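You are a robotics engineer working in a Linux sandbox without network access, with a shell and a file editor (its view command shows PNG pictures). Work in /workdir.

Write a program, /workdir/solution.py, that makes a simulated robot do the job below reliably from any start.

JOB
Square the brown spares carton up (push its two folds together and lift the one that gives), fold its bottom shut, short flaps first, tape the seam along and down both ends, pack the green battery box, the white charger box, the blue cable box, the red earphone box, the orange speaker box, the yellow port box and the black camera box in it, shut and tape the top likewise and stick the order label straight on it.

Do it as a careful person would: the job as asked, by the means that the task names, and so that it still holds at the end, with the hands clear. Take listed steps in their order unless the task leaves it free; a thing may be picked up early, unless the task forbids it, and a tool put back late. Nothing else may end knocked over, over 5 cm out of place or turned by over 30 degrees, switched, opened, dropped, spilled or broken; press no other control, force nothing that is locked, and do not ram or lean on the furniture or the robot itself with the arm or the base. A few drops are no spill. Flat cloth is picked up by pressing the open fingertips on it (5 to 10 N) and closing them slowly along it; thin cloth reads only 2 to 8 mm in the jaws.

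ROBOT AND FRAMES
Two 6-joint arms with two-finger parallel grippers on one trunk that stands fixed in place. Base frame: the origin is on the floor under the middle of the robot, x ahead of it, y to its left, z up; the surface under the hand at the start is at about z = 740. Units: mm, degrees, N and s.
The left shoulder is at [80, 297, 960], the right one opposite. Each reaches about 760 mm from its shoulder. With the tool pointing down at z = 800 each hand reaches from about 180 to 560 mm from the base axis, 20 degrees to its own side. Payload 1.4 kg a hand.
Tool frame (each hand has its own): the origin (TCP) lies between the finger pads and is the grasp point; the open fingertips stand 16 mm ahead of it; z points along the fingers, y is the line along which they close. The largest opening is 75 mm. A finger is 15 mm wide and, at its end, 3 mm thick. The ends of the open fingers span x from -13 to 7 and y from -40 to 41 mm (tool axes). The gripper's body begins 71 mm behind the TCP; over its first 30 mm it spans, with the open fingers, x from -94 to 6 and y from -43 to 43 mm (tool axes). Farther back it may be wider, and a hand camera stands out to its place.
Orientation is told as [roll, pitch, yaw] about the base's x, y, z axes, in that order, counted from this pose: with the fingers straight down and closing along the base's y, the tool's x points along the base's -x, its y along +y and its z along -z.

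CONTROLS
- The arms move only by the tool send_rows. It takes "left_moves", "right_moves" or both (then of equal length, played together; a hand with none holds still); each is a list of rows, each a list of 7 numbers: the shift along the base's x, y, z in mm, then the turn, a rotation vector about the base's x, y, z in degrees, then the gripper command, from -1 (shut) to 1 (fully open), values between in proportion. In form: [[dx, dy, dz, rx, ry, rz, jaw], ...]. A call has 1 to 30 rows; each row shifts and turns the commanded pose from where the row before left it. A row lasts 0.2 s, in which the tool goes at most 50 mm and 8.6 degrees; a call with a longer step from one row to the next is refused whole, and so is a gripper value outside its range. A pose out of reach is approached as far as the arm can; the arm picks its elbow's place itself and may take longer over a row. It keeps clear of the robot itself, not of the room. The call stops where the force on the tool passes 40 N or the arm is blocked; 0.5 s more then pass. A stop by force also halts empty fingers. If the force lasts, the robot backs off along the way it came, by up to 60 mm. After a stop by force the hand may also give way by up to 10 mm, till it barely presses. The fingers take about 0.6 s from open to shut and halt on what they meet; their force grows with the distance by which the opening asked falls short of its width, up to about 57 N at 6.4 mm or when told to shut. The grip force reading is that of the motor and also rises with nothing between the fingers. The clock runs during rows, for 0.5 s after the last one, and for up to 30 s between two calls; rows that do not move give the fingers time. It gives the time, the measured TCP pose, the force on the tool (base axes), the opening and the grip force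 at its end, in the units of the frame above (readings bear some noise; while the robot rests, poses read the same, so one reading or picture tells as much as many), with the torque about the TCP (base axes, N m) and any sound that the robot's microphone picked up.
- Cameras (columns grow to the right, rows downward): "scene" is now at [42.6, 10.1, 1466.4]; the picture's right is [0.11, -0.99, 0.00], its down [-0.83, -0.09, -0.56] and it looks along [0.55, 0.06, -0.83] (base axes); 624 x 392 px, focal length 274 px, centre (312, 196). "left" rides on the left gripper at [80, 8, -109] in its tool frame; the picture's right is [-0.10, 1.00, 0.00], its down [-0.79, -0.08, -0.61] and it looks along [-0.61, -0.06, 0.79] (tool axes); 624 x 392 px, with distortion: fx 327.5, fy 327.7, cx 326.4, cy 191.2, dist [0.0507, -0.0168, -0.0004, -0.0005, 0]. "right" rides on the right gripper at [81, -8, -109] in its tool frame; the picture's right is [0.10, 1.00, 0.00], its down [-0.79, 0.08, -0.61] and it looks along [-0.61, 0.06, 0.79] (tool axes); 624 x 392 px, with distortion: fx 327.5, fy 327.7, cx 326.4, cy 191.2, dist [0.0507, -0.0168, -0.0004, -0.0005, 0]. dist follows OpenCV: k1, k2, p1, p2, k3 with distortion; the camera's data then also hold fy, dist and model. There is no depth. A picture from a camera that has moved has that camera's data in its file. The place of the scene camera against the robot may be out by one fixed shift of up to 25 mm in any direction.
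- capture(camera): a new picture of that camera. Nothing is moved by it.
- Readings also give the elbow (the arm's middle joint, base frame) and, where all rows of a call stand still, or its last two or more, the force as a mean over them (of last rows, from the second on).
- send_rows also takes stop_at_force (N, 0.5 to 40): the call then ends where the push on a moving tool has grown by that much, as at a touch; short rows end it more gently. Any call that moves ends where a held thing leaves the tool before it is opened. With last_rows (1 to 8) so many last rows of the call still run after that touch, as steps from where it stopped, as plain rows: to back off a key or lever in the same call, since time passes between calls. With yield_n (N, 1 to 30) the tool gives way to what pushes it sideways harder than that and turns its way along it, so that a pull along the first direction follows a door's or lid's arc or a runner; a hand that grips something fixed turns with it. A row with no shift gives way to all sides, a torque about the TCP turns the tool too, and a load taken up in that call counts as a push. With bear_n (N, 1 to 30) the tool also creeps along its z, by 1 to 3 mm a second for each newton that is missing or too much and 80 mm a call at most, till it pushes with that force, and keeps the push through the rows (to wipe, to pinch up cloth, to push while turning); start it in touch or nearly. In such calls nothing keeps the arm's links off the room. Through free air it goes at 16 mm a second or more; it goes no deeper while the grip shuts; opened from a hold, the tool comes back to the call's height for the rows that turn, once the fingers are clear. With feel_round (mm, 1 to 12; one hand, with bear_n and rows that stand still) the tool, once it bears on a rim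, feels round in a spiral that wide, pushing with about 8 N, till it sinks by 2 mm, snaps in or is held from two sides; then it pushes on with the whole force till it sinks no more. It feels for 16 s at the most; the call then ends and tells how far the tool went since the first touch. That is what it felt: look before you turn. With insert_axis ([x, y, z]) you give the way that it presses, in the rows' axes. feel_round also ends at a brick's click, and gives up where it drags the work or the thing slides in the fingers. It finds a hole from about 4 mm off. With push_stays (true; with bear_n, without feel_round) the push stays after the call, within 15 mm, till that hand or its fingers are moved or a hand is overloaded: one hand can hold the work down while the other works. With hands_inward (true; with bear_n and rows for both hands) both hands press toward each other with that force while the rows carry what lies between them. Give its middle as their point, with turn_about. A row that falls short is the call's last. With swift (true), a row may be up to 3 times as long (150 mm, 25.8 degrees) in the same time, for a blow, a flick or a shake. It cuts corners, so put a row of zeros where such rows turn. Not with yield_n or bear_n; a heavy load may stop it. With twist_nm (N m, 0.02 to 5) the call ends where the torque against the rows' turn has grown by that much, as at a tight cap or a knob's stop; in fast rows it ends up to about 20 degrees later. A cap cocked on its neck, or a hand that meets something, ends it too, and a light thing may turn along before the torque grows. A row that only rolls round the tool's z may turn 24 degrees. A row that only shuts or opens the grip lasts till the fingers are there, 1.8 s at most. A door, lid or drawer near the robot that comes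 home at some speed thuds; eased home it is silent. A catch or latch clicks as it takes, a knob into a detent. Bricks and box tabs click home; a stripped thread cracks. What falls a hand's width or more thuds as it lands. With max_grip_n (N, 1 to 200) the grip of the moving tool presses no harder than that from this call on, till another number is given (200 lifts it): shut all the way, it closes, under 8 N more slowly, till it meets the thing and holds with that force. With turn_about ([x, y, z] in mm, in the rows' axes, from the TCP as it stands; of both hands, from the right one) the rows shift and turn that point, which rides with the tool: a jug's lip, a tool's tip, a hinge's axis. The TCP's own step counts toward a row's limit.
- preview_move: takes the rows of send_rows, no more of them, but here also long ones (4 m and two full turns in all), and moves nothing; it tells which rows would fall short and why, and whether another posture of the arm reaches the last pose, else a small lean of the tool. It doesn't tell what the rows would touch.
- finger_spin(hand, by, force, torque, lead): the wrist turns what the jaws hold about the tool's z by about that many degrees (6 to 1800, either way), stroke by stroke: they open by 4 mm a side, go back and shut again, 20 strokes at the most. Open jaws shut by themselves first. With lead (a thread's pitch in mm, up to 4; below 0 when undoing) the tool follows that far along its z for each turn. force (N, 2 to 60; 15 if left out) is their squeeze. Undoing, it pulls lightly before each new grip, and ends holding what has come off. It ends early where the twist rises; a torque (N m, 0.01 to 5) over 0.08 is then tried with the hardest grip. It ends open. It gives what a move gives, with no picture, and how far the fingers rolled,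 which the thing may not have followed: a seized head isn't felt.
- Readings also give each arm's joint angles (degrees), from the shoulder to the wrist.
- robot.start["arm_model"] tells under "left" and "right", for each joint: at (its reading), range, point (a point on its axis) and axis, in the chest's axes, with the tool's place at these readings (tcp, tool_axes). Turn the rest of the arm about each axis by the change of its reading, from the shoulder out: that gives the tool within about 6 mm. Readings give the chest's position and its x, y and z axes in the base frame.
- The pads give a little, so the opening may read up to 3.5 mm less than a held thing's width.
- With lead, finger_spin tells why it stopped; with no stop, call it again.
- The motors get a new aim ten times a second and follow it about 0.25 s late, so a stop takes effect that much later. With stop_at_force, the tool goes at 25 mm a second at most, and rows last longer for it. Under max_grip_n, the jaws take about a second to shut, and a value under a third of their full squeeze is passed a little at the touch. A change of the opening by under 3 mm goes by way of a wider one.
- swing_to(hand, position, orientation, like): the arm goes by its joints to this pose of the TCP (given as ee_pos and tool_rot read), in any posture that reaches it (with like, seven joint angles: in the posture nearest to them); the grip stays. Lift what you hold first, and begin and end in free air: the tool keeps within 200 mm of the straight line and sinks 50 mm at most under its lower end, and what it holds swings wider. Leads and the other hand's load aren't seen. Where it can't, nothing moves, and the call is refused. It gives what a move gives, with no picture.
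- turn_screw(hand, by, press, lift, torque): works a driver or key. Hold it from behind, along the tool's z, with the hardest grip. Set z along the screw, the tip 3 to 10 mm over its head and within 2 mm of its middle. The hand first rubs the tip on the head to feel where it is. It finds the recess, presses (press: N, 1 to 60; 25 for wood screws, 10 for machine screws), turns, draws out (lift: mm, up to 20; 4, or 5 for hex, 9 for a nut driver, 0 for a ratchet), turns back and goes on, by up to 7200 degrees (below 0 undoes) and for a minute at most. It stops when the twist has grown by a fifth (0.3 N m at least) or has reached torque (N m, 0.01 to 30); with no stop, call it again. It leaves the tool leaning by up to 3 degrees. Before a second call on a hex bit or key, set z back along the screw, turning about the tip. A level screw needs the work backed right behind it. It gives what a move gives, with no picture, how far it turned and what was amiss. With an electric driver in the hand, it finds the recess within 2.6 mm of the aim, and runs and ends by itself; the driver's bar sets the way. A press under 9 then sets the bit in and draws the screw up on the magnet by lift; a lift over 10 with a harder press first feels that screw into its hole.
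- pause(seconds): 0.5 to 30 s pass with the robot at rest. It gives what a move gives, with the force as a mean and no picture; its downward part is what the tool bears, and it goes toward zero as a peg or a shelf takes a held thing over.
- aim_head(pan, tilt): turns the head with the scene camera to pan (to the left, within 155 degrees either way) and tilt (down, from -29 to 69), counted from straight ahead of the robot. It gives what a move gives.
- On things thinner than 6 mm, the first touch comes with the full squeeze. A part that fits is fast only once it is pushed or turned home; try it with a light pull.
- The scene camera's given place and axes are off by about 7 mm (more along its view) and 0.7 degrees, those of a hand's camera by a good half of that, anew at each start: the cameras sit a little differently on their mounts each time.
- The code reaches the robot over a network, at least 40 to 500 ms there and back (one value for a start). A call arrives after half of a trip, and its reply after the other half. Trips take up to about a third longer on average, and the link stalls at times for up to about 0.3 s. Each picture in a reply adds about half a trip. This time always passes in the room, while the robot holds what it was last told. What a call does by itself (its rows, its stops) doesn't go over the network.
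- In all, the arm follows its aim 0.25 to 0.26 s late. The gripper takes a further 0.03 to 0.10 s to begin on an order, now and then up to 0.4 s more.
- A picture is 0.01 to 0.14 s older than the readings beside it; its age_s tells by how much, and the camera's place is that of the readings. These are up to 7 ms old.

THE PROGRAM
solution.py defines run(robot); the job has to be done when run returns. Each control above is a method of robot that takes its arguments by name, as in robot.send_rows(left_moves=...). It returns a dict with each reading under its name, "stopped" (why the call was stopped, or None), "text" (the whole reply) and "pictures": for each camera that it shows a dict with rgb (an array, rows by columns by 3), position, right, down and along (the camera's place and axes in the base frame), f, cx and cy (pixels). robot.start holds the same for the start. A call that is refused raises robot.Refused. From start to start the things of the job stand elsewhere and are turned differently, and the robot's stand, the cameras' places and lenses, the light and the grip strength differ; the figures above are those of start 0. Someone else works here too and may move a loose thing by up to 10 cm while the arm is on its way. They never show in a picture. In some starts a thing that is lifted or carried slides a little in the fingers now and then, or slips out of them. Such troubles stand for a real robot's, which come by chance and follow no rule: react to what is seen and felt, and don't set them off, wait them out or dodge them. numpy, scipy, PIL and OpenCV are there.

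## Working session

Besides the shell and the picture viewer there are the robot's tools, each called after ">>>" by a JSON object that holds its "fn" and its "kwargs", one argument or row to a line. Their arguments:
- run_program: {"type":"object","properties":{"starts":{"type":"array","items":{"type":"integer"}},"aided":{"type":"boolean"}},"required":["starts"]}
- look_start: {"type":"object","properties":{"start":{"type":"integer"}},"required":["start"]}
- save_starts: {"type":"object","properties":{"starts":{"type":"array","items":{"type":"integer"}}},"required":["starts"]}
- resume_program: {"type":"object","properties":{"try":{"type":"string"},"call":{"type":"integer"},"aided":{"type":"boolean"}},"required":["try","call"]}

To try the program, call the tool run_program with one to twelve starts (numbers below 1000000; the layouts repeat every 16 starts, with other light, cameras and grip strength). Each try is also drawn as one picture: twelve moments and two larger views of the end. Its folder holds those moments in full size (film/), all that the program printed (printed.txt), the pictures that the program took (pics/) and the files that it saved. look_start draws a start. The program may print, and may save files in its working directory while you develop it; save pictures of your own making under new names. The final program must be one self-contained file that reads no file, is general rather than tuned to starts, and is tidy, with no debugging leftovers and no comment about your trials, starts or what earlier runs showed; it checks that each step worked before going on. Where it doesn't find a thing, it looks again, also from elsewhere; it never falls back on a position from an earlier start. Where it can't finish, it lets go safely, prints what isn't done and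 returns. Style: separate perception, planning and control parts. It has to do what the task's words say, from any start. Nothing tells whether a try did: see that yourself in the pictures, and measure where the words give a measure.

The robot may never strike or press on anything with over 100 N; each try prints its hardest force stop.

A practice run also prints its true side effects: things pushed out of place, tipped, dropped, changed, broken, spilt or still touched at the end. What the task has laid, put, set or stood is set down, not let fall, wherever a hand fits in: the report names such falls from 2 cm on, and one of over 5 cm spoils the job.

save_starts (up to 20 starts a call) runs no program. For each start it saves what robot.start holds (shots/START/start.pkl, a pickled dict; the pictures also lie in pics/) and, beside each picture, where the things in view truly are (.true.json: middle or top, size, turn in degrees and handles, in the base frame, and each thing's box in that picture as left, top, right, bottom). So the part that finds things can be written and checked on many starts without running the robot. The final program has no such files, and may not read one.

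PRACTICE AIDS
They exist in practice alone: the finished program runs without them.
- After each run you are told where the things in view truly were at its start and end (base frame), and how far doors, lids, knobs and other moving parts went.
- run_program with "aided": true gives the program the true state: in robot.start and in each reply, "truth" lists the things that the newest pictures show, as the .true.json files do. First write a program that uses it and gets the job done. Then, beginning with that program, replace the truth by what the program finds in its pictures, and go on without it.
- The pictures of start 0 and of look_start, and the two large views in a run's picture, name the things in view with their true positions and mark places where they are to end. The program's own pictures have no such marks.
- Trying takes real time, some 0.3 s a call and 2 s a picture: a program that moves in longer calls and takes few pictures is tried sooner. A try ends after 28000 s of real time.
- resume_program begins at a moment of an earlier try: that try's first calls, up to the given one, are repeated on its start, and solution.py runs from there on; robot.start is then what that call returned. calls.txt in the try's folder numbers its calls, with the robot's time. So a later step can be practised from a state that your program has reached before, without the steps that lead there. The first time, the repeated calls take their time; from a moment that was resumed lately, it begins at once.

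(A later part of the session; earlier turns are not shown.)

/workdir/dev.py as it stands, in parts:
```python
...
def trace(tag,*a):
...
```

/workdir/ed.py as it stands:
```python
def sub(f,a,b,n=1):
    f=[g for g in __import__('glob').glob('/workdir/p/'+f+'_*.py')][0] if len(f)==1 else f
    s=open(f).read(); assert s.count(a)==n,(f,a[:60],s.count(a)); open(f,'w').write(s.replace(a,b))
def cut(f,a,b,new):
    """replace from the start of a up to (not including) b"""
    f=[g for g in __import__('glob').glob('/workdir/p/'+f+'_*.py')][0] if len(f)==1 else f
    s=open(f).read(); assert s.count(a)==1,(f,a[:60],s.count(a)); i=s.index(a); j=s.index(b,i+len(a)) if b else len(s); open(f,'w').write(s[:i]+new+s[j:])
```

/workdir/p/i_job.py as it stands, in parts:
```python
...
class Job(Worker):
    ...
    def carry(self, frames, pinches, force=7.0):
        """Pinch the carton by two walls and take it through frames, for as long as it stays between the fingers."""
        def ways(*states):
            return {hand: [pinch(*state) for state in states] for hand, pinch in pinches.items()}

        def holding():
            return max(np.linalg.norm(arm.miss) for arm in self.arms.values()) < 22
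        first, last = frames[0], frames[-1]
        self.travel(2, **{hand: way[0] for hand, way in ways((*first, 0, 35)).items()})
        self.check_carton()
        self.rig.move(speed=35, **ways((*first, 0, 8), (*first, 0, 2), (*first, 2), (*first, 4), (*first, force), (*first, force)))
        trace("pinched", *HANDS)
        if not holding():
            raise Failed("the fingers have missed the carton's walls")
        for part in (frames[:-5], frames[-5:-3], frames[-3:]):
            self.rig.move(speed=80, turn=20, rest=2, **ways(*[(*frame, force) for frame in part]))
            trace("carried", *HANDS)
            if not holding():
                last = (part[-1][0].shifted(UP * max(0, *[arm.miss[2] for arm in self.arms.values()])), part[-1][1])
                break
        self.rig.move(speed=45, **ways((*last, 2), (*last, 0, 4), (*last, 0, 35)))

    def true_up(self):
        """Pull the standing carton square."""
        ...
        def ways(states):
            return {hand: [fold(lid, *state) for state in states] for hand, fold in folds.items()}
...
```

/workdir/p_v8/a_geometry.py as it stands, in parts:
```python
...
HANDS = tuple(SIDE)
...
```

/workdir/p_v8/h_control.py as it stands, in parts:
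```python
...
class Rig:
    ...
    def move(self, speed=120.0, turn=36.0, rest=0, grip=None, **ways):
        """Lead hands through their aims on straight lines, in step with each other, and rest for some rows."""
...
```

```bash
cd /workdir; ./t.sh 97 2 130 260 | cut -c1-230; ls runs/097_start2/pics | head -60 | tr '\n' ' '; sed -n 80,104p runs/097_start2/calls.txt | cut -c1-160; python3 mont.py 097_start2:091_scene,099_scene 2>&1 | tail -1; cat mont.py | head -30; grep -n "def work_place" -A25 p/g_plan.py
```

```text
#134 check 0.73 0.73 [248,24,871] h-90 Z[0,0,-1] a91 f[6,2,1,6] TRUE e[-3,3,8] r[0,-1,-1] a89 
#135 pinched L(miss[-1,-3,2] F[-0. -5.9 0.3] w0.0) R(miss[0,1,-1] F[0.1 5.5 2.2] w0.0)
#136 carried L(miss[1,-3,3] F[-0.7 -7.3 -1.2] w0.0) R(miss[2,3,4] F[-0.5 7. -1.1] w0.0)
#137 carried L(miss[-2,-3,4] F[0.1 -7.1 -1.1] w0.0) R(miss[0,3,6] F[0.7 8.8 -2.8] w0.0)
#138 carried L(miss[-5,-2,3] F[1.8 -9. -2.9] w0.0) R(miss[-2,3,4] F[2.7 10. -3.4] w0.0)
#139 !! left hand out of reach, approached as far as the arm can: row 5 (row 5: the arm would meet the robot's body; short by 9.0 mm and 0.0 degrees)
#139 failed the left hand fell short of its way
#150 carton 3 0.68 0.69 [252,27,871] h-89 Z[0,0,-1] a87 f[3,5,4,2] TRUE e[-1,0,7] r[0,2,-1] a87 
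#150 failed the carton leans on the robot
#158 !! left hand out of reach, approached as far as the arm can: row 16 (row 16: the arm would meet the robot's body; short by 7.0 mm and 4.0 degrees)
#158 failed the left hand fell short of its way
#167 !! left hand out of reach, approached as far as the arm can: row 16 (row 16: the arm would meet the robot's body; short by 7.0 mm and 4.0 degrees)
#167 failed the left hand fell short of its way
#176 !! left hand out of reach, approached as far as the arm can: row 16 (row 16: the arm would meet the robot's body; short by 7.0 mm and 4.0 degrees)
#176 failed the left hand fell short of its way
#185 !! left hand out of reach, approached as far as the arm can: row 16 (row 16: the arm would meet the robot's body; short by 7.0 mm and 4.0 degrees)
#185 failed the left hand fell short of its way
#194 !! left hand out of reach, approached as far as the arm can: row 16 (row 16: the arm would meet the robot's body; short by 7.0 mm and 4.0 degrees)
#194 failed the left hand fell short of its way
#202 NOT RECOVERED
#203 gun 1 98 0.95 0.88 [496,-304,769]/5(?) 0 ((98 0.95) (26 0.56) (27 0.48) (39 0.55))
#204 gun 1 98 0.94 0.89 [497,-304,769]/5(?) 0 ((98 0.94) (30 0.56) (28 0.46) (41 0.56))
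#207 gun 2 128 0.72 0.89 [498,-307,769]/5(e0,3,0/1) 0 ((128 0.72) (0.07 0.42) (10 0.24) (24 0.23))
#208 over R(miss[-2,-1,0] F[0.4 0.1 -0.6] w47.8)
#210 took R(miss[1,-1,0] F[-0.2 0.2 0.2] w21.6) (22)
#214 lowered R(miss[3,-4,4] F[-0.3 0.7 -0.7] w21.6)
#215 put (0 0 0) R(miss[-1,1,2] F[0.3 0.1 -1.1] w21.6)
#220 gun 1 98 0.95 0.89 [461,-309,769]/79(?) 0 ((98 0.95) (26 0.67) (23 0.73) (28 0.67))
#220 dragging ([461,-309,769]/79 [581,-302,769]/89)
#223 over R(miss[-3,-1,0] F[0.5 0.4 -0.3] w30.3)
#225 failed the right hand has missed its grasp
#228 !! stopped in row 5 (right hand): the held thing left the tool; the commanded pose is now the measured one
#239 gun 1 98 0.94 0.86 [473,-310,769]/79(?) 0 ((98 0.94) (26 0.71) (27 0.77) (31 0.69))
#239 RECOVERED
#239 end real 443 cpu 15
000_left.json 000_left.png 000_right.json 000_right.png 000_scene.json 000_scene.png 004_scene.json 004_scene.png 007_left.json 007_left.png 009_left.json 009_left.png 012_left.json 012_left.png 014_left.json 014_left.png 018_left.json 018_left.png 021_left.json 021_left.png 024_right.json 024_right.png 026_right.json 026_right.png 029_right.json 029_right.png 031_right.json 031_right.png 035_right.json 035_right.png 038_right.json 038_right.png 041_scene.json 041_scene.png 042_scene.json 042_scene.png 043_scene.json 043_scene.png 044_scene.json 044_scene.png 047_right.json 047_right.png 063_right.json 063_right.png 066_scene.json 066_scene.png 087_scene.json 087_scene.png 088_left.json 088_left.png 089_right.json 089_right.png 091_scene.json 091_scene.png 099_scene.json 099_scene.png 100_left.json 100_left.png 101_right.json 101_right.png 80 190.9 s capture
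81 193.2 s send_rows
82 195.1 s send_rows
83 197.0 s send_rows
84 199.2 s send_rows
85 200.2 s swing_to
86 202.4 s send_rows
87 203.3 s swing_to
88 207.2 s send_rows
89 208.1 s send_rows
90 210.0 s send_rows
91 211.7 s send_rows
92 212.6 s swing_to
93 216.9 s send_rows
94 217.8 s swing_to
95 222.4 s send_rows
96 223.3 s swing_to
97 227.3 s send_rows
98 228.2 s send_rows
99 229.8 s send_rows
100 231.5 s send_rows
101 232.4 s swing_to
102 236.7 s send_rows
103 237.6 s swing_to
104 242.3 s send_rows
ValueError: invalid literal for int() with base 10: '091_scene'
import sys,glob,os
from PIL import Image, ImageDraw
fs=[]
for a in sys.argv[1:]:
    run,sel=a.split(':'); r,s=run.split('_')
    fs+=[glob.glob(f'runs/{r}_start{s}/pics/{int(n):03d}_*.png')[0] for n in sel.split(',')]
W,H=400,260; C=4
im=Image.new('RGB',(W*C,H*((len(fs)+C-1)//C)))
for i,f in enumerate(fs):
    t=Image.open(f).convert('RGB')
    if 'scene' in f: t=t.crop((110,40,580,345))
    t=t.resize((W,H)); ImageDraw.Draw(t).text((3,3),f.split('/')[1][9:]+' '+os.path.basename(f),fill=(255,255,0)); im.paste(t,(W*(i%C),H*(i//C)))
im.save('pics/mont.png')
186:    def work_place(self):
187-        """The level frame on the table where the carton is worked on, with x along the seam as it is taped."""
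188-        table = self.world.table.p
189-        x, y = max(420, table[0] - World.TABLE_SIZE[0] / 2 + 140), np.clip(table[1] + 55, -20, 20)
190-        heading = np.interp(x, (420, 490), (-27, -36))
191-        nudges = sorted(itertools.product((0, 10, -10, 20), (0, -15, 15, -30), range(-16, 9, 4)), key=lambda nudge: np.abs(nudge) @ (1, 1, 3))
192-        places = (level(x + dx, y + dy, TABLE, heading + turn) for dx, dy, turn in nudges)
193-        return best_of(places, lambda place: min(map(self.taping_ease, self.lids(place))))[0]
194-
195-    def open_carton(self):
196-        """The carton as it is to stand for packing: near the table's edge, where the hands reach down into it."""
197-        x = max(370, self.world.table.p[0] - World.TABLE_SIZE[0] / 2 + 95)
198-        return Carton(level(x, -20, TABLE + Carton.LID, 90), flaps=(0, 0, 0, 0, 90, 90, 90, 90))
199-
200-    @staticmethod
201-    def lids(work):
202-        """The carton's upper end at the place of work: upright, and standing on its top flaps."""
203-        return [work.shifted(UP * (2 * Carton.LID + flaps)) for flaps in (0, Carton.FLAP)]
204-
205-    def squaring(self, ground, ignored=()):
206-        """The frame between the places where the folds are pushed, that frame once the walls stand and both hands' moves; and their rating."""
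207-        ease = self.judge(ignored=["carton", *ignored])
208-        shift = np.clip(ground.p[1] + 20, 0, 70)
209-
210-        def rated(along):
211-            first = ground @ Pose((along, 0, 0))
```

View /workdir/runs/097_start2/film/05_172s.png

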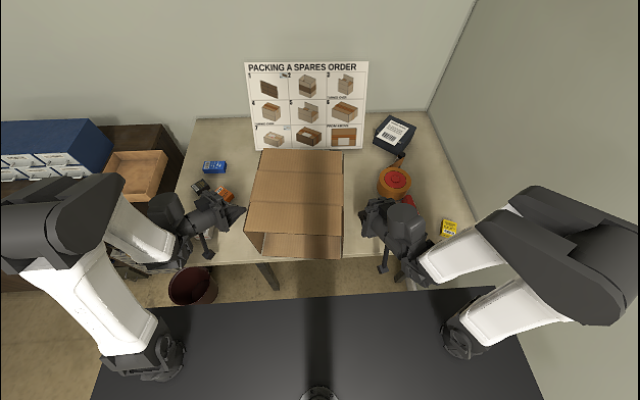

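```bash
cd /workdir; ./t.sh 97 2 84 112 | cut -c1-230; python3 mont.py 097_2:87,91,99,100,101 2>&1 | tail -1; sed -n 60,80p runs/097_start2/calls.txt | cut -c1-160; cat t.sh; grep -n "def travel" -A42 p/i_job.py; grep -n "def see_carton" -A32 p/i_job.py
```

```text
#88 !! left hand out of reach, approached as far as the arm can: row 16 (row 16: the arm would meet the robot's body; short by 5.0 mm and 3.0 degrees)
#88 failed the left hand fell short of its way
#97 !! left hand out of reach, approached as far as the arm can: row 16 (row 16: the arm would meet the robot's body; short by 7.0 mm and 4.0 degrees)
#97 failed the left hand fell short of its way
#106 !! left hand out of reach, approached as far as the arm can: row 16 (row 16: the arm would meet the robot's body; short by 6.0 mm and 4.0 degrees)
#106 failed the left hand fell short of its way
60 125.2 s send_rows
61 129.0 s send_rows
62 131.9 s send_rows
63 135.2 s send_rows
64 155.8 s pause
65 160.5 s send_rows
66 165.4 s send_rows
67 165.6 s capture
68 165.9 s capture
69 166.2 s capture
70 171.8 s send_rows
71 172.0 s capture
72 174.8 s send_rows
73 178.5 s send_rows
74 180.8 s send_rows
75 183.3 s send_rows
76 185.2 s send_rows
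77 190.1 s send_rows
78 190.3 s capture
79 190.6 s capture
80 190.9 s capture
#!/bin/bash
# t.sh RUN START FROM TO [exclude regex]
awk -v a=$3 -v b=$4 '{n=substr($1,2)+0; if(n>=a&&n<=b)print}' runs/$(printf %03d $1)_start$2/trace.txt | grep -Ev "choose|${5:-XXX}" | sed -E 's/^(#[0-9]+) [0-9]+s/\1/; s/\(real.*//; s/F\[ */F[/g; s/  +/ /g' | cut -c1-${W:-220}
20:    def travel(self, rest=0, **goals):
21-        """Bring hands to aims through free air: together if they can, or else in the order given."""
22-        balls = {hand: arm.balls(arm.wanted, arm.width) for hand, arm in self.arms.items()}
23-        paths = {}
24-        for hand, goal in goals.items():
25-            arm = self.arms[hand]
26-            if max(arm.aim.pose.gap(goal.pose)) > 0.5 or arm.aim.jaw != goal.jaw:
27-                paths[hand] = self.planner.route(hand, arm.wanted, goal, max(arm.width, goal.jaw), balls[OTHER[hand]])
28-                balls[hand] = arm.balls(paths[hand][-1], goal.jaw)
29-        for group in [paths] if len(paths) == 2 and self.planner.apart(paths) else [{hand: paths[hand]} for hand in paths]:
30-            self.rig.follow(group, {hand: goal.jaw for hand, goal in goals.items()}, rest)
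31-
32-    def go_alone(self, hand, goal):
33-        """Bring one hand to a halt at an aim, with the other at rest."""
34-        self.travel(3, **{OTHER[hand]: resting(OTHER[hand]), hand: goal})
35-
36-    def rest(self):
37-        self.travel(3, **{hand: resting(hand) for hand in HANDS})
38-
39-    def withdraw(self):
40-        """Come to rest from wherever a step broke off."""
41-        hands = sorted(HANDS, key=lambda hand: len(self.arms[hand].load.blocks))
42-        for order in (hands, hands[::-1], hands):
43-            try:
44-                return self.draw_back(order)
45-            except Failed as trouble:
46-                print(f"While drawing back, {trouble}.")
47-        raise Failed("the hands cannot be drawn back")
48-
49-    def draw_back(self, hands):
50-        """Ease off, get clear, lay down what is held where it came from, and rest."""
51-        for hand, arm in self.arms.items():
52-            if arm.load.blocks and arm.width < 5:
53-                arm.load = Load()
54-            if not arm.load.blocks and arm.aim.jaw < arm.width - 1:
55-                self.rig.jaws(hand, min(arm.width + 12, OPEN))
56-        with contextlib.suppress(Failed):
57-            self.rig.move(**{hand: Aim(arm.pose, arm.aim.jaw) for hand, arm in self.arms.items()})
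58-        for hand in hands:
59-            arm, other = self.arms[hand], self.arms[OTHER[hand]]
60-            self.rig.move(speed=80, **{hand: self.planner.retreat(hand, arm.wanted, arm.aim.jaw, other.balls(other.wanted, other.width))})
61-        for hand in sorted(hands, key=lambda hand: len(self.arms[hand].load.blocks)):
62-            if hand in self.rig.adrift:
180:    def see_carton(self, *guesses):
181-        """Find the carton, which is much like one of the guesses.  Returns the pictures."""
182-        cameras, guesses = self.look_from_rest(), list(guesses or [self.world.carton])
183-        wider = [Carton(guess.straight().pose.moved(0, 0, turn), corner, guess.flaps).on_table() for guess in guesses
184-                 for turn in (0, 45, -45, 90) for corner in (guess.corner, 50, 65, 118)[:4 if guess.flaps.max() < 60 else 1]]
185-        wider += [self.world.propped(guess.straight(), lean) for guess in guesses[:1] if guess.stands for lean in range(20, 59, 6)]
186-        for first, tried, reach in ((0, guesses, 120), (0, wider, 200), (1, wider, 200), (2, wider, 200)):
187-            carton = find_carton(cameras[first:] + cameras[:first], tried, reach)
188-            if carton is not None:
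189-                self.world.carton = carton
190-                if carton.lean > 5:
191-                    raise Failed("the carton leans on the robot")
192-                return cameras
193-        raise Failed("the carton is not to be seen as it should be")
194-
195-    def check_carton(self):
196-        """Make sure that the carton is still where it was last seen."""
197-        if has_moved(self.look("scene"), self.world.carton):
198-            raise Failed("the carton has moved")
199-
200-    # ---- taking and putting
201-
202-    def grip(self, hand, way, widths, force):
203-        """Go down a way and grip a thing of one of the widths at its end."""
204-        self.rig.move(speed=70, rest=2, **{hand: way[:-1]})
205-        trace("over", hand)
206-        self.arms[hand].trim()
207-        self.rig.move(speed=25, rest=1, **{hand: way[-1]})
208-        if self.arms[hand].miss[2] > 13 or np.abs(np.subtract(widths, self.rig.jaws(hand, 0.0, force))).min() > 6:
209-            self.world.fumbles.append(way[-1].pose)
210-            self.rig.jaws(hand, way[-1].jaw)
211-            raise Failed(f"the {hand} hand has missed its grasp")
212-        trace("took", hand, widths)
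```

View /workdir/pics/mont.png

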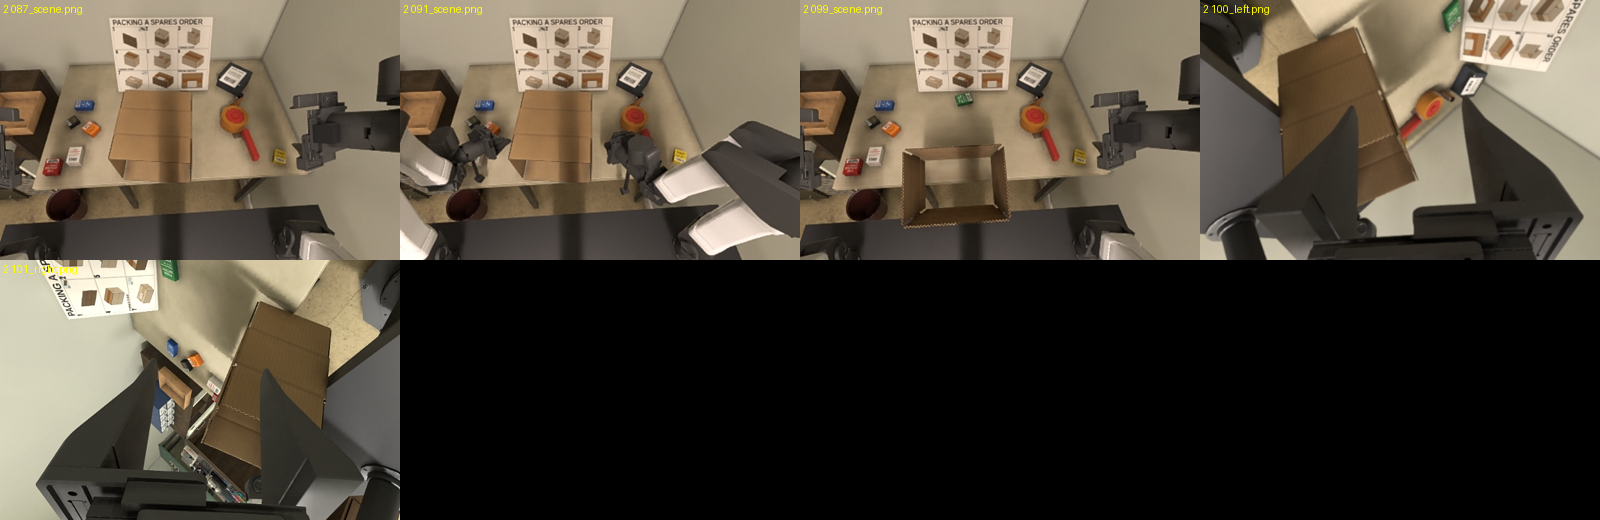

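```bash
cd /workdir; awk '{n=substr($1,2)+0; if(n>=66&&n<=84)print}' runs/097_start2/trace.txt | cut -c1-220; cat mk.py; ls dev* 2>/dev/null; cat x7.py
```

```text
#69 165s carton 3 0.84 0.66 [433,18,828] h-97 Z[1,0,0] a93 f[0,0,0,0] TRUE e[0,-2,0] r[0,0,0] a93 
#69 165s == 4 stand the carton bottom up (real 131 cpu 6)
#69 165s choose left pinching (((-28 0 0) 240 -0.04) 37 -70 5) 11
#69 165s choose right pinching (((-28 0 0) 240 -0.04) 24 -65 5) 9
#71 171s check 0.81 0.81 [433,24,828] h-97 Z[1,0,0] a93 f[0,0,0,0] TRUE e[0,4,0] r[0,0,0] a93 
#72 174s pinched L(miss[-3,0,-2] F[-1.  -6.6  1.2] w0.1) R(miss[-1,1,0] F[ 2.3  7.4 -0.4] w0.0)
#73 178s carried L(miss[0,-1,2] F[ 0.2 -7.4 -0.5] w0.1) R(miss[-1,1,0] F[0.  6.5 0.9] w0.0)
#74 180s carried L(miss[-2,-1,1] F[ 0.2 -6.4  1.3] w0.1) R(miss[-2,1,1] F[-0.1  6.6  0.6] w0.0)
#75 183s carried L(miss[-2,-3,8] F[ 0.7 -7.2 -1. ] w0.1) R(miss[-7,1,13] F[ 0.1  7.8 -2.9] w0.0)
#80 190s carton 3 -0.04 0.13 [296,34,828] h-93 Z[1,0,0] a94 f[0,0,0,0] TRUE e[45,13,-35] r[-2,-70,-3] a90 
#80 190s carton 3 0.60 0.64 [248,24,871] h-90 Z[0,0,-1] a91 f[6,2,1,6] TRUE e[-3,3,8] r[0,0,-1] a90 
#80 190s failed the carton leans on the robot
# mk.py final | mk.py [last=N] [from=RUN:STEP] [snap=tag:cam+cam,...] [extra=file] [skip=a,b]
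import sys,glob,re,pickle,os
from lib import load
A=dict(a.split('=',1) if '=' in a else (a,1) for a in sys.argv[1:])
s=''.join(open(f).read() for f in sorted(glob.glob('/workdir/p/[a-z]_*.py')))
if 'final' in A:
    s=''.join(l for l in s.splitlines(True) if not re.search(r'(?<![\w.])trace\(',l))
else:
    first=0
    if 'from' in A:
        run,first=A['from'].split(':'); first=int(first)
        n,kw=[(n,kw) for n,fn,kw,r in load(run,False) if fn=='state' and kw['step']==first][0]
        s+='\nN0=%d\nSTATE=%r\n'%(n,pickle.dumps(kw)); print('resume at call',n)
    snap={k:v.split('+') for k,v in (e.split(':') for e in A['snap'].split(','))} if 'snap' in A else {}
    s+='\nFIRST=%d;LAST=%s;SNAP=%r;SKIP=(%s);LIMIT=%s\n'%(first,A.get('last',99),snap,A.get('skip','-1')+',',A.get('limit',3600))+open('/workdir/dev.py').read()
    if 'extra' in A: s+=open(A['extra']).read()
compile(s,'solution.py','exec'); open('/workdir/solution.py','w').write(s); os.system('date')
dev.py
def after(job):
    W,P=job.world,job.planner
    def lean():
        st=W.carton
        if W.table.p[0]<600: ln=54
        else: ln=36
        le=W.propped(st,ln); fr=straightening(le,st.pose.p)
        fr=[(f@Pose(R=rot_y(-ln)),0) for f,_ in fr[::-1]]; fr[0]=(st.across,0)
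        job.carry(fr,P.pinches(fr,TO_SWIVEL)); job.rest(); job.look('scene'); say('leant',loud=True)
    def wedge():
        job.seek_gun(); ease=P.judge(ignored=['gun']); others=Solids(W.obstacles('gun','table'))
        job.move_gun(job.gun_parking); gun=W.gun
        for yaw,dx,dy in itertools.product((93,80,105),range(-80,-130,-6),(0,15,-15,30)):
            end=level(W.feeder.p[0]+dx,W.feeder.p[1]+dy,769,yaw)
            if P.carry_grasp([end])[1]>-6 or others.clearance(np.vstack([b.balls for b in Gun.blocks(end)]))<-2: continue
            places=[gun.toward(end,s) for s in np.linspace(0,1,8)]
            for g in [gun_grasp(p,t,r,b) for r in (0,14,26) for b in (85,110) for p in (0,-20,20) for t in (0,180)]:
                if ease('right',[a for p in places for a in reaching_gun(p,g)])>2:
                    P.gun_dragging=lambda:(g,places); job.drag_gun(); del P.gun_dragging; say('wedged',loud=True); return
        say('cannot wedge',loud=True)
    for f,g in ((lean,lambda:(job.see_carton(),job.stand(-1))),(wedge,lambda:job.move_gun(job.gun_parking))):
        try: f()
        except Exception as e: trace('failed',e); job.withdraw()
        try: job.attempt(g); say('RECOVERED',loud=True)
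        except Exception as e: say('NOT RECOVERED',loud=True)
```

```bash
cd /workdir; cat dev.py | head -120; grep -h "carried" runs/09[4-7]*/trace.txt | head -0; for d in runs/097_start{6,9,14}; do grep -A7 "== 4" $d/trace.txt | cut -c1-200; done
```

```text
# ---------------------------------------------------------------- dev only
import pickle, traceback, signal, time, os
np.set_printoptions(precision=1,suppress=True,linewidth=200)
class Watchdog(BaseException): pass
class Enough(BaseException): pass
D={'t0':time.time(),'gauge':np.zeros(3),'T':{},'n':globals().get('N0',0),'job':None,'f':None,'out':None,'time':0}
def _dog():
    def bite(*a): raise Watchdog('cpu')
    try: signal.signal(signal.SIGPROF,bite); signal.setitimer(signal.ITIMER_PROF,90,5)
    except ValueError: pass
    if time.time()-D['t0']>LIMIT: raise Watchdog('real time')
def freeze(o):
    if isinstance(o,dict): return {k:freeze(v) for k,v in o.items() if k not in('robot','planner')}
    if isinstance(o,(list,tuple)): return type(o)(freeze(v) for v in o)
    if type(o).__name__ in globals() and hasattr(o,'__dict__'): return {'__c':type(o).__name__,'__d':freeze(o.__dict__)}
    return o
def thaw(o):
    if isinstance(o,dict):
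        if '__c' in o: x=object.__new__(globals()[o['__c']]); x.__dict__.update(thaw(o['__d'])); return x
        return {k:thaw(v) for k,v in o.items()}
    if isinstance(o,(list,tuple)): return type(o)(thaw(v) for v in o)
    return o
def revive(state,robot):
    job=thaw(state); job.rig.robot=robot; job.arms=job.rig.arms; job.planner=Planner(job.world,job.arms)
    for a in job.arms.values(): a.__dict__.setdefault("lag",np.zeros(6))
    return job
def _put(name,kw,r):
    if D['f']: pickle.dump((D['n'],name,kw,r),D['f']); D['f'].flush()
KNOWN=('time_s','left_','right_','chest','head pan','left joints','right joints','stops so far')
class Logged:
    def __init__(s,robot): s._r=robot; s.start=robot.start; s.Refused=robot.Refused; s._log('start',{},robot.start)
    def _log(s,name,kw,r):
        d=dict(r); d['pictures']={c:dict(p,rgb=cv2.imencode('.png',p['rgb'])[1]) for c,p in r.get('pictures',{}).items()}; _put(name,kw,d)
        D['time']=r.get('time_s',D['time'])
        if name not in('capture','start'):
            D['T']={}; extra=[l for l in r['text'].split('\n') if not l.startswith(KNOWN)]
            if extra: say('!!',' | '.join(extra)[:260],loud=any('heard: rip' not in e and 'heard: snap' not in e for e in extra))
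        else:
            for t in r.get('truth') or []: D['T'][t['name'].replace('brown spares ','')]=t
    def __getattr__(s,name):
        fn=getattr(s._r,name)
        def call(**kw):
            D['n']+=1; _dog(); r=fn(**kw); s._log(name,kw,r); return r
        return call
def say(*a,loud=False):
    line='#%d %ds '%(D['n'],D['time'])+' '.join(a)
    if D['out']: D['out'].write(line+'\n'); D['out'].flush()
    if loud or not D['out']: print(line)
def true_carton(T):
    P=[];N=[]
    for n,t in T.items():
        w=n.split()
        if w[0]!='carton' or n in('carton inside','carton leaflet'): continue
        if len(w)==1: N.append(('front',0)); P.append(t['centre'])
        elif w[2]=='wall': N.append((w[1],0)); P.append(t['centre'])
        else: N.append((w[1],(1 if w[2]=='top' else -1)*(50.5 if w[1] in('front','back') else 47))); P.append(t['pivot'])
    if len(P)<3: return None
    a=np.mean([180-T[n]['now'] if 'back' in n else T[n]['now'] for n in ('carton back wall','carton left wall','carton right wall') if n in T] or [90])
    e=vec(-cos(a),sin(a),0); m=vec(sin(a),cos(a),0)
    W={'front':-85*e-[0,1.75,0],'back':85*e+[0,1.75,0],'left':[120,0,0]+1.75*m,'right':[-120,0,0]-1.75*m}
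    M=np.array([W[w]+[0,0,z] for w,z in N]); P=np.array(P,float)
    R=Rotation.align_vectors(P-P.mean(0),M-M.mean(0))[0].as_matrix()
    c=Carton(Pose(P.mean(0)-R@M.mean(0),R),a)
    c.named=' '.join(''.join(w[0] for w in n.split()[1:3])+'%.0f'%t['now'] for n,t in sorted(T.items(),key=lambda e:e[0].split()[::-1]) if n.endswith('flap') and abs(t['now'])>2.5)
    return c
def _err(P,name,per,dy):
    t=[t for n,t in D['T'].items() if n.startswith(name[0]) and n.endswith(name[1])]
    return '(e%d,%d,%d/%d)'%(*np.round(P.p-D['gauge']-t[0]['centre']),round(wrap(P.yaw-t[0]['yaw']-dy,per)))+('TILT%d'%t[0]['tilt'] if t[0].get('tilt',0)>4 else '') if t else '(?)'
def fmt(o,tag=''):
    if isinstance(o,str):
        if o in HANDS and tag not in('choose','route','slide') and D['job']: a=D['job'].arms[o]; return '%s(miss%s F%s w%.1f)'%(o[0].upper(),fmt(a.miss),a.push(),a.width)
        return o
    if isinstance(o,Box): return o.name[:3]+'%d,%d'%tuple(o.pose.p[:2])+_err(o.pose,(o.name,' box'),180,90)
    if isinstance(o,Carton):
        t=true_carton(D['T']); s='%s h%d Z%s a%d f%s'%(fmt(o.pose.p),o.lid.yaw,fmt(o.pose.R[:,2]),o.corner,fmt(o.flaps[o.upper]))
        return s+(' TRUE e%s r%s a%d %s'%(fmt(o.pose.p-D['gauge']-t.pose.p),fmt(to_rotvec(o.pose.R@t.pose.R.T)),t.corner,t.named) if t else '')
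    if isinstance(o,Pose): return '%s/%d'%(fmt(o.p),o.yaw)+(_err(o,('red','gun'),360,0) if tag=='gun' else _err(o,('order','label'),180,90) if tag=='label' else '')
    if isinstance(o,Calibration):
        g,tb,_,E=o.unpack(o.x); t=true_carton(D['T'])
        if t: D['gauge']=(Carton.lying(g,2.2).pose.p-t.pose.p)*[1,1,0]
        return 'gauge%s table%s '%(fmt(D['gauge']),fmt(tb.p))+' '.join('%s%s'%(E[h].offset,fmt(E[h].shift)) for h in HANDS)
    if isinstance(o,np.ndarray): return '['+','.join('%d'%round(v) for v in o.ravel())+']'
    if isinstance(o,(list,tuple)): return '('+' '.join(fmt(v,tag) for v in o)+')'
    if isinstance(o,(float,np.floating)): return '%.2f'%o if abs(o)<2 else '%.0f'%o
    return str(o)
def trace(tag,*a):
    if tag=='step':
        job,i,name=a; D['job']=job
        if i<FIRST or i in SKIP: return True
        _put('state',{'step':i,'job':freeze(job),'gauge':D['gauge']},{})
        if i>LAST: raise Enough()
        say('== %d'%i,name,'(real %d cpu %d)'%(time.time()-D['t0'],time.process_time())); return False
    if tag=='stroke':
        lid=a[0]; A=D['job'].arms
        say(tag,a[1],*['%s%s F%s'%(h[0],fmt(lid.inv()(A[h].pose(A[h].aim.at))),lid.R.T@A[h].push()) for h in HANDS[::-1]]); tag=a[1]
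    elif tag=='failed' and not isinstance(a[0],Failed): say('failed CRASH',traceback.format_exc(limit=-2)[-500:],loud=True)
    else: say(tag,*[fmt(o,tag) for o in a])
    if tag in SNAP and D['job']:
        for c in SNAP[tag]: D['job'].look(c)
        t=true_carton(D['T'])
        if t: say('   snap %s h%d Z%s a%d %s'%(fmt(t.pose.p+D['gauge']),t.lid.yaw,fmt(t.pose.R[:,2]*57),t.corner,t.named))
_look=Worker.look
def look(self,name):
    c=_look(self,name); _put('camera',{'name':name,'pose':freeze(c.pose),'tint':c.tint,'free':cv2.imencode('.png',np.uint8(c.free))[1]},{}); return c
Worker.look=look
def run(robot):
    D['f']=open('log.pkl','wb'); D['out']=open('trace.txt','w'); D['t0']=time.time(); _dog(); robot=Logged(robot)
    if 'STATE' in globals(): S=pickle.loads(STATE); job=revive(S['job'],robot); D['gauge']=S['gauge']
    else: job=Job(robot)
    try: job.run()
    except Enough:
        try:
            if 'after' in globals(): after(job)
        except Exception as e: say(repr(e),loud=True)
    except BaseException: say(traceback.format_exc()[-900:],loud=True)
    say('end real %d cpu %d'%(time.time()-D['t0'],time.process_time()),loud=True)
#76 170s == 4 stand the carton bottom up (real 137 cpu 6)
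#76 170s choose left pinching (((-28 0 0) 240 -0.04) 37 -50 10) 11
#76 170s choose right pinching (((-28 0 0) 240 -0.04) 37 -55 10) 12
#78 175s check 0.81 0.81 [401,6,828] h-89 Z[1,0,0] a94 f[0,0,0,0] TRUE e[4,-1,0] r[0,0,0] a93 
#79 178s pinched L(miss[3,-2,1] F[-3.1 -3.4  4.2] w0.0) R(miss[-4,1,-3] F[0.1 6.7 0.1] w0.0)
#80 181s carried L(miss[3,-1,-1] F[-0.5 -5.8  1.9] w0.0) R(miss[-5,3,1] F[0.3 6.3 0.2] w0.0)
#81 183s carried L(miss[2,-2,0] F[ 0.  -6.   1.3] w0.0) R(miss[-4,3,1] F[0.2 6.6 0. ] w0.0)
#82 185s carried L(miss[4,-4,4] F[-0.5 -6.1  0.3] w0.0) R(miss[-1,3,8] F[-0.3  7.1 -0.9] w0.0)
#110 255s == 4 stand the carton bottom up (real 198 cpu 8)
#110 255s choose left pinching (((-28 0 0) 240 -0.04) 37 -65 10) 9
#110 255s choose right pinching (((-28 0 0) 240 -0.04) 37 -70 5) 14
#112 262s check 0.80 0.80 [502,-43,828] h-86 Z[1,0,0] a90 f[0,0,0,0] TRUE e[-4,-1,0] r[0,0,0] a91 
#113 265s pinched L(miss[2,-1,1] F[-1.5 -5.5  2.4] w0.0) R(miss[-2,2,-2] F[-2.3  5.3  0.8] w0.1)
#114 269s carried L(miss[3,-2,3] F[-0.5 -6.2  0.7] w0.0) R(miss[-2,1,1] F[-0.4  6.9 -0.3] w0.1)
#115 272s carried L(miss[3,-2,2] F[-0.  -6.5  0.6] w0.0) R(miss[-4,1,0] F[-0.3  6.3  1.1] w0.1)
#116 275s carried L(miss[0,-1,7] F[ 0.6 -7.7 -1. ] w0.0) R(miss[-5,3,6] F[0.2 6.5 0.2] w0.1)
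#114 244s == 4 stand the carton bottom up (real 200 cpu 8)
#114 244s choose left pinching (((-28 0 0) 240 -0.04) 37 -40 15) 4
#114 244s choose right pinching (((-28 0 0) 240 -0.04) 37 -60 5) 11
#116 250s check 0.78 0.78 [389,-15,828] h-85 Z[1,0,0] a93 f[0,0,0,0] TRUE e[-2,6,0] r[0,0,1] a93 
#117 253s pinched L(miss[1,-1,-2] F[-3.2 -2.7  5.8] w0.0) R(miss[-3,1,-4] F[-1.1  6.2  0.9] w0.0)
#118 257s carried L(miss[2,-3,-1] F[-0.3 -4.9  2.6] w0.0) R(miss[-3,0,1] F[0.4 7.2 0.3] w0.0)
#119 259s carried L(miss[0,-2,-2] F[ 0.2 -5.2  2.7] w0.0) R(miss[-4,1,1] F[0.4 6.8 0.5] w0.0)
#120 261s carried L(miss[-2,-3,0] F[ 0.2 -5.7  1.3] w0.0) R(miss[-1,1,5] F[ 0.4  7.6 -1. ] w0.0)
```

```bash
cd /workdir; cat > e1.py <<'E'
from ed import *
sub('i','''        self.rig.move(speed=45, **ways((*last, 2), (*last, 0, 4), (*last, 0, 35)))
''','''        self.rig.move(speed=45, **ways((*last, 2), (*last, 0, 4), (*last, 0, 35)))
        trace("carried", *HANDS)
''')
E
PYTHONPATH=. python3 e1.py; python3 mk.py last=4 limit=420 snap=carried:scene
```

```text
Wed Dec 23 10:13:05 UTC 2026
```

>>> {"fn": "run_program", "kwargs": {
  "starts": [2,18,34,306],
  "aided": true
}}

```text
start 2: the program ran to its end; ended at 192 s after 84 calls; force stops 0; side effects: none; picture: runs/098_start2/film.png
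truly, at the start (base frame, mm): brown spares carton middle [448.0, 99.0, 742.0], turned -99.0 degrees; green battery box middle [677.0, -11.0, 749.0], turned 13.0 degrees; brown spares carton inside top [404.0, 106.0, 828.0], turned -99.0 degrees; white charger box middle [407.0, 331.0, 757.0], turned -91.0 degrees; blue cable box middle [658.0, 340.0, 752.0], turned 179.0 degrees; red earphone box middle [370.0, 406.0, 754.0], turned 90.0 degrees; orange speaker box middle [528.0, 292.0, 753.0], turned 143.0 degrees; yellow port box middle [375.0, -242.0, 750.0], turned -109.0 degrees; black camera box middle [571.0, 376.0, 751.0], turned -139.0 degrees; order label middle [737.0, -326.0, 815.0], turned -131.0 degrees; brown spares carton back bottom flap middle [329.0, -55.0, 752.0], turned to 0.0 degrees (shut 90.0, open 0.0); brown spares carton back wall middle [422.0, -69.0, 752.0], turned to 178.0 degrees (shut 90.0, open 0.0); brown spares carton front bottom flap middle [355.0, 113.0, 742.0], turned to 0.0 degrees (shut 90.0, open 0.0); brown spares carton left bottom flap middle [364.0, 148.0, 749.0], turned to 0.0 degrees (shut 90.0, open 0.0); brown spares carton left wall middle [453.0, 134.0, 749.0], turned to 2.0 degrees (shut 90.0, open 0.0); brown spares carton back top flap middle [515.0, -83.0, 752.0], turned to 0.0 degrees (shut 90.0, open 0.0)
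truly, at the end (base frame, mm): brown spares carton middle [287.0, 41.0, 876.0], turned -100.0 degrees; green battery box middle [677.0, -11.0, 749.0], turned 13.0 degrees; brown spares carton inside top [373.0, 26.0, 921.0], turned -100.0 degrees; white charger box middle [407.0, 331.0, 757.0], turned -91.0 degrees; blue cable box middle [658.0, 340.0, 752.0], turned 179.0 degrees; red earphone box middle [370.0, 406.0, 754.0], turned 90.0 degrees; orange speaker box middle [528.0, 292.0, 753.0], turned 143.0 degrees; yellow port box middle [364.0, -440.0, 750.0], turned -115.0 degrees; black camera box middle [571.0, 376.0, 751.0], turned -139.0 degrees; order label middle [737.0, -326.0, 815.0], turned -131.0 degrees; brown spares carton left bottom flap middle [395.0, 149.0, 966.0], turned to -0.0 degrees (shut 90.0, open 0.0); brown spares carton right bottom flap middle [351.0, -91.0, 966.0], turned to 0.5 degrees (shut 90.0, open 0.0); brown spares carton front bottom flap middle [287.0, 41.0, 970.0], turned to 0.1 degrees (shut 90.0, open 0.0); brown spares carton left wall middle [395.0, 149.0, 876.0], turned to 92.1 degrees (shut 90.0, open 0.0); brown spares carton right wall middle [351.0, -91.0, 876.0], turned to 92.1 degrees (shut 90.0, open 0.0); brown spares carton back bottom flap middle [459.0, 16.0, 970.0], turned to 0.1 degrees (shut 90.0, open 0.0)
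truly, parts that move: brown spares carton back bottom flap turns from 90 (shut) to 0 (open) degrees: 0 at the start, 0 to 0.1 on the way, 0.1 at the end; brown spares carton back wall turns from 90 (shut) to 0 (open) degrees: 178 at the start, 45 to 178 on the way, 87.9 at the end; brown spares carton front bottom flap turns from 90 (shut) to 0 (open) degrees: 0 at the start, 0 to 0.2 on the way, 0.1 at the end; brown spares carton left bottom flap turns from 90 (shut) to 0 (open) degrees: 0 at the start, 0 to 0 on the way, -0 at the end; brown spares carton left wall turns from 90 (shut) to 0 (open) degrees: 2 at the start, 2 to 135 on the way, 92.1 at the end; brown spares carton back top flap turns from 90 (shut) to 0 (open) degrees: 0 at the start, 0 to 0 on the way, 0 at the end; brown spares carton left top flap turns from 90 (shut) to 0 (open) degrees: 0 at the start, 0 to 0 on the way, -0 at the end; brown spares carton front top flap turns from 90 (shut) to 0 (open) degrees: 0 at the start, 0 to 0 on the way, 0 at the end
#84 191s end real 154 cpu 6

start 18: the program ran to its end; ended at 192 s after 86 calls; force stops 0; side effects: none; picture: runs/098_start18/film.png
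truly, at the start (base frame, mm): brown spares carton middle [448.0, 99.0, 742.0], turned -99.0 degrees; green battery box middle [677.0, -11.0, 749.0], turned 13.0 degrees; brown spares carton inside top [404.0, 106.0, 828.0], turned -99.0 degrees; white charger box middle [407.0, 331.0, 757.0], turned -91.0 degrees; blue cable box middle [658.0, 340.0, 752.0], turned 179.0 degrees; red earphone box middle [370.0, 406.0, 754.0], turned 90.0 degrees; orange speaker box middle [528.0, 292.0, 753.0], turned 143.0 degrees; yellow port box middle [375.0, -242.0, 750.0], turned -109.0 degrees; black camera box middle [571.0, 376.0, 751.0], turned -139.0 degrees; order label middle [737.0, -326.0, 815.0], turned -131.0 degrees; brown spares carton back bottom flap middle [329.0, -55.0, 752.0], turned to 0.0 degrees (shut 90.0, open 0.0); brown spares carton front bottom flap middle [355.0, 113.0, 742.0], turned to 0.0 degrees (shut 90.0, open 0.0); brown spares carton back wall middle [422.0, -69.0, 752.0], turned to 178.0 degrees (shut 90.0, open 0.0); brown spares carton left bottom flap middle [364.0, 148.0, 749.0], turned to 0.0 degrees (shut 90.0, open 0.0); brown spares carton left wall middle [453.0, 134.0, 749.0], turned to 2.0 degrees (shut 90.0, open 0.0); brown spares carton back top flap middle [515.0, -83.0, 752.0], turned to 0.0 degrees (shut 90.0, open 0.0)
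truly, at the end (base frame, mm): brown spares carton middle [302.0, 17.0, 876.0], turned -91.0 degrees; green battery box middle [677.0, -11.0, 749.0], turned 13.0 degrees; brown spares carton inside top [389.0, 15.0, 921.0], turned -91.0 degrees; white charger box middle [407.0, 331.0, 757.0], turned -91.0 degrees; blue cable box middle [658.0, 340.0, 752.0], turned 179.0 degrees; red earphone box middle [370.0, 406.0, 754.0], turned 90.0 degrees; orange speaker box middle [528.0, 292.0, 753.0], turned 143.0 degrees; yellow port box middle [372.0, -442.0, 750.0], turned -115.0 degrees; black camera box middle [571.0, 376.0, 751.0], turned -139.0 degrees; order label middle [737.0, -326.0, 815.0], turned -131.0 degrees; brown spares carton left bottom flap middle [391.0, 141.0, 966.0], turned to -0.0 degrees (shut 90.0, open 0.0); brown spares carton right bottom flap middle [387.0, -103.0, 966.0], turned to 0.0 degrees (shut 90.0, open 0.0); brown spares carton left wall middle [391.0, 141.0, 876.0], turned to 92.5 degrees (shut 90.0, open 0.0); brown spares carton front bottom flap middle [302.0, 17.0, 970.0], turned to 0.1 degrees (shut 90.0, open 0.0); brown spares carton right wall middle [387.0, -103.0, 876.0], turned to 92.5 degrees (shut 90.0, open 0.0); brown spares carton back bottom flap middle [476.0, 22.0, 970.0], turned to 0.0 degrees (shut 90.0, open 0.0)
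truly, parts that move: brown spares carton back bottom flap turns from 90 (shut) to 0 (open) degrees: 0 at the start, 0 to 0 on the way, 0 at the end; brown spares carton front bottom flap turns from 90 (shut) to 0 (open) degrees: 0 at the start, 0 to 0.1 on the way, 0.1 at the end; brown spares carton back wall turns from 90 (shut) to 0 (open) degrees: 178 at the start, 45 to 178 on the way, 86.2 at the end; brown spares carton left bottom flap turns from 90 (shut) to 0 (open) degrees: 0 at the start, 0 to 0 on the way, -0 at the end; brown spares carton left wall turns from 90 (shut) to 0 (open) degrees: 2 at the start, 2 to 135 on the way, 92.5 at the end; brown spares carton back top flap turns from 90 (shut) to 0 (open) degrees: 0 at the start, 0 to 0 on the way, 0 at the end; brown spares carton left top flap turns from 90 (shut) to 0 (open) degrees: 0 at the start, 0 to 0 on the way, -0 at the end; brown spares carton front top flap turns from 90 (shut) to 0 (open) degrees: 0 at the start, 0 to 0 on the way, 0 at the end
#86 191s end real 158 cpu 7

start 34: the program ran to its end; ended at 203 s after 87 calls; force stops 0; side effects: none; picture: runs/098_start34/film.png
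truly, at the start (base frame, mm): brown spares carton middle [448.0, 99.0, 742.0], turned -99.0 degrees; green battery box middle [677.0, -11.0, 749.0], turned 13.0 degrees; brown spares carton inside top [404.0, 106.0, 828.0], turned -99.0 degrees; white charger box middle [407.0, 331.0, 757.0], turned -91.0 degrees; blue cable box middle [658.0, 340.0, 752.0], turned 179.0 degrees; red earphone box middle [370.0, 406.0, 754.0], turned 90.0 degrees; orange speaker box middle [528.0, 292.0, 753.0], turned 143.0 degrees; yellow port box middle [375.0, -242.0, 750.0], turned -109.0 degrees; black camera box middle [571.0, 376.0, 751.0], turned -139.0 degrees; order label middle [737.0, -326.0, 815.0], turned -131.0 degrees; brown spares carton back bottom flap middle [329.0, -55.0, 752.0], turned to 0.0 degrees (shut 90.0, open 0.0); brown spares carton back wall middle [422.0, -69.0, 752.0], turned to 178.0 degrees (shut 90.0, open 0.0); brown spares carton front bottom flap middle [355.0, 113.0, 742.0], turned to 0.0 degrees (shut 90.0, open 0.0); brown spares carton left bottom flap middle [364.0, 148.0, 749.0], turned to 0.0 degrees (shut 90.0, open 0.0); brown spares carton left wall middle [453.0, 134.0, 749.0], turned to 2.0 degrees (shut 90.0, open 0.0); brown spares carton back top flap middle [515.0, -83.0, 752.0], turned to 0.0 degrees (shut 90.0, open 0.0)
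truly, at the end (base frame, mm): brown spares carton middle [346.0, 14.0, 876.0], turned -95.0 degrees; green battery box middle [677.0, -11.0, 749.0], turned 13.0 degrees; brown spares carton inside top [433.0, 6.0, 921.0], turned -95.0 degrees; white charger box middle [407.0, 331.0, 757.0], turned -91.0 degrees; blue cable box middle [658.0, 340.0, 752.0], turned 179.0 degrees; red earphone box middle [370.0, 406.0, 754.0], turned 90.0 degrees; orange speaker box middle [528.0, 292.0, 753.0], turned 143.0 degrees; yellow port box middle [368.0, -444.0, 750.0], turned -115.0 degrees; black camera box middle [571.0, 376.0, 751.0], turned -139.0 degrees; order label middle [737.0, -326.0, 815.0], turned -131.0 degrees; brown spares carton left bottom flap middle [444.0, 136.0, 966.0], turned to -0.0 degrees (shut 90.0, open 0.0); brown spares carton right bottom flap middle [422.0, -107.0, 966.0], turned to -0.0 degrees (shut 90.0, open 0.0); brown spares carton front bottom flap middle [346.0, 14.0, 970.0], turned to 0.1 degrees (shut 90.0, open 0.0); brown spares carton left wall middle [444.0, 136.0, 876.0], turned to 95.5 degrees (shut 90.0, open 0.0); brown spares carton right wall middle [423.0, -107.0, 876.0], turned to 95.5 degrees (shut 90.0, open 0.0); brown spares carton left top flap middle [444.0, 136.0, 787.0], turned to 0.0 degrees (shut 90.0, open 0.0)
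truly, parts that move: brown spares carton back bottom flap turns from 90 (shut) to 0 (open) degrees: 0 at the start, 0 to 0 on the way, 0 at the end; brown spares carton back wall turns from 90 (shut) to 0 (open) degrees: 178 at the start, 45 to 178 on the way, 83.7 at the end; brown spares carton front bottom flap turns from 90 (shut) to 0 (open) degrees: 0 at the start, 0 to 0.2 on the way, 0.1 at the end; brown spares carton left bottom flap turns from 90 (shut) to 0 (open) degrees: 0 at the start, 0 to 0 on the way, -0 at the end; brown spares carton left wall turns from 90 (shut) to 0 (open) degrees: 2 at the start, 2 to 135 on the way, 95.5 at the end; brown spares carton back top flap turns from 90 (shut) to 0 (open) degrees: 0 at the start, 0 to 0 on the way, 0 at the end; brown spares carton left top flap turns from 90 (shut) to 0 (open) degrees: 0 at the start, 0 to 0 on the way, 0 at the end; brown spares carton front top flap turns from 90 (shut) to 0 (open) degrees: 0 at the start, 0 to 0.1 on the way, 0.1 at the end
#87 201s end real 162 cpu 7

start 306: the program ran to its end; ended at 249 s after 125 calls; force stops 0; side effects: none; picture: runs/098_start306/film.png
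truly, at the start (base frame, mm): brown spares carton middle [448.0, 99.0, 742.0], turned -99.0 degrees; green battery box middle [677.0, -11.0, 749.0], turned 13.0 degrees; brown spares carton inside top [404.0, 106.0, 828.0], turned -99.0 degrees; white charger box middle [407.0, 331.0, 757.0], turned -91.0 degrees; blue cable box middle [658.0, 340.0, 752.0], turned 179.0 degrees; red earphone box middle [370.0, 406.0, 754.0], turned 90.0 degrees; orange speaker box middle [528.0, 292.0, 753.0], turned 143.0 degrees; yellow port box middle [375.0, -242.0, 750.0], turned -109.0 degrees; black camera box middle [571.0, 376.0, 751.0], turned -139.0 degrees; order label middle [737.0, -326.0, 815.0], turned -131.0 degrees; brown spares carton back bottom flap middle [329.0, -55.0, 752.0], turned to 0.0 degrees (shut 90.0, open 0.0); brown spares carton back wall middle [422.0, -69.0, 752.0], turned to 178.0 degrees (shut 90.0, open 0.0); brown spares carton front bottom flap middle [355.0, 113.0, 742.0], turned to 0.0 degrees (shut 90.0, open 0.0); brown spares carton left bottom flap middle [364.0, 148.0, 749.0], turned to 0.0 degrees (shut 90.0, open 0.0); brown spares carton back top flap middle [515.0, -83.0, 752.0], turned to 0.0 degrees (shut 90.0, open 0.0); brown spares carton left wall middle [453.0, 134.0, 749.0], turned to 2.0 degrees (shut 90.0, open 0.0)
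truly, at the end (base frame, mm): brown spares carton middle [355.0, 20.0, 876.0], turned -86.0 degrees; green battery box middle [677.0, -11.0, 749.0], turned 13.0 degrees; brown spares carton inside top [442.0, 26.0, 921.0], turned -86.0 degrees; white charger box middle [407.0, 331.0, 757.0], turned -91.0 degrees; blue cable box middle [658.0, 340.0, 752.0], turned 179.0 degrees; red earphone box middle [370.0, 406.0, 754.0], turned 90.0 degrees; orange speaker box middle [528.0, 292.0, 753.0], turned 143.0 degrees; yellow port box middle [371.0, -442.0, 750.0], turned -115.0 degrees; black camera box middle [571.0, 376.0, 751.0], turned -139.0 degrees; order label middle [737.0, -326.0, 815.0], turned -131.0 degrees; brown spares carton left bottom flap middle [434.0, 140.0, 966.0], turned to -0.0 degrees (shut 90.0, open 0.0); brown spares carton right bottom flap middle [450.0, -103.0, 966.0], turned to 0.0 degrees (shut 90.0, open 0.0); brown spares carton front bottom flap middle [355.0, 20.0, 970.0], turned to 0.1 degrees (shut 90.0, open 0.0); brown spares carton left wall middle [434.0, 140.0, 876.0], turned to 85.1 degrees (shut 90.0, open 0.0); brown spares carton right wall middle [450.0, -103.0, 876.0], turned to 85.1 degrees (shut 90.0, open 0.0); brown spares carton left top flap middle [434.0, 140.0, 787.0], turned to 0.2 degrees (shut 90.0, open 0.0)
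truly, parts that move: brown spares carton back bottom flap turns from 90 (shut) to 0 (open) degrees: 0 at the start, 0 to 0 on the way, 0 at the end; brown spares carton back wall turns from 90 (shut) to 0 (open) degrees: 178 at the start, 45 to 178 on the way, 90.2 at the end; brown spares carton front bottom flap turns from 90 (shut) to 0 (open) degrees: 0 at the start, 0 to 0.2 on the way, 0.1 at the end; brown spares carton left bottom flap turns from 90 (shut) to 0 (open) degrees: 0 at the start, 0 to 0 on the way, -0 at the end; brown spares carton back top flap turns from 90 (shut) to 0 (open) degrees: 0 at the start, 0 to 1.3 on the way, 1.3 at the end; brown spares carton left wall turns from 90 (shut) to 0 (open) degrees: 2 at the start, 2 to 135 on the way, 85.1 at the end; brown spares carton left top flap turns from 90 (shut) to 0 (open) degrees: 0 at the start, 0 to 0.2 on the way, 0.2 at the end; brown spares carton front top flap turns from 90 (shut) to 0 (open) degrees: 0 at the start, 0 to 0 on the way, 0 at the end
Drawing back, as the carton leans on the robot.
#97 208s !! left hand out of reach, approached as far as the arm can: row 1 (row 1: the arm would meet the robot's body; short by 7.0 mm and 3.0 degrees)
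Drawing back, as the left hand fell short of its way.
#98 209s !! right hand out of reach, approached as far as the arm can: row 1 (row 1: the arm would meet the robot's body; short by 14.0 mm and 2.0 degrees)
#125 246s end real 205 cpu 10
```

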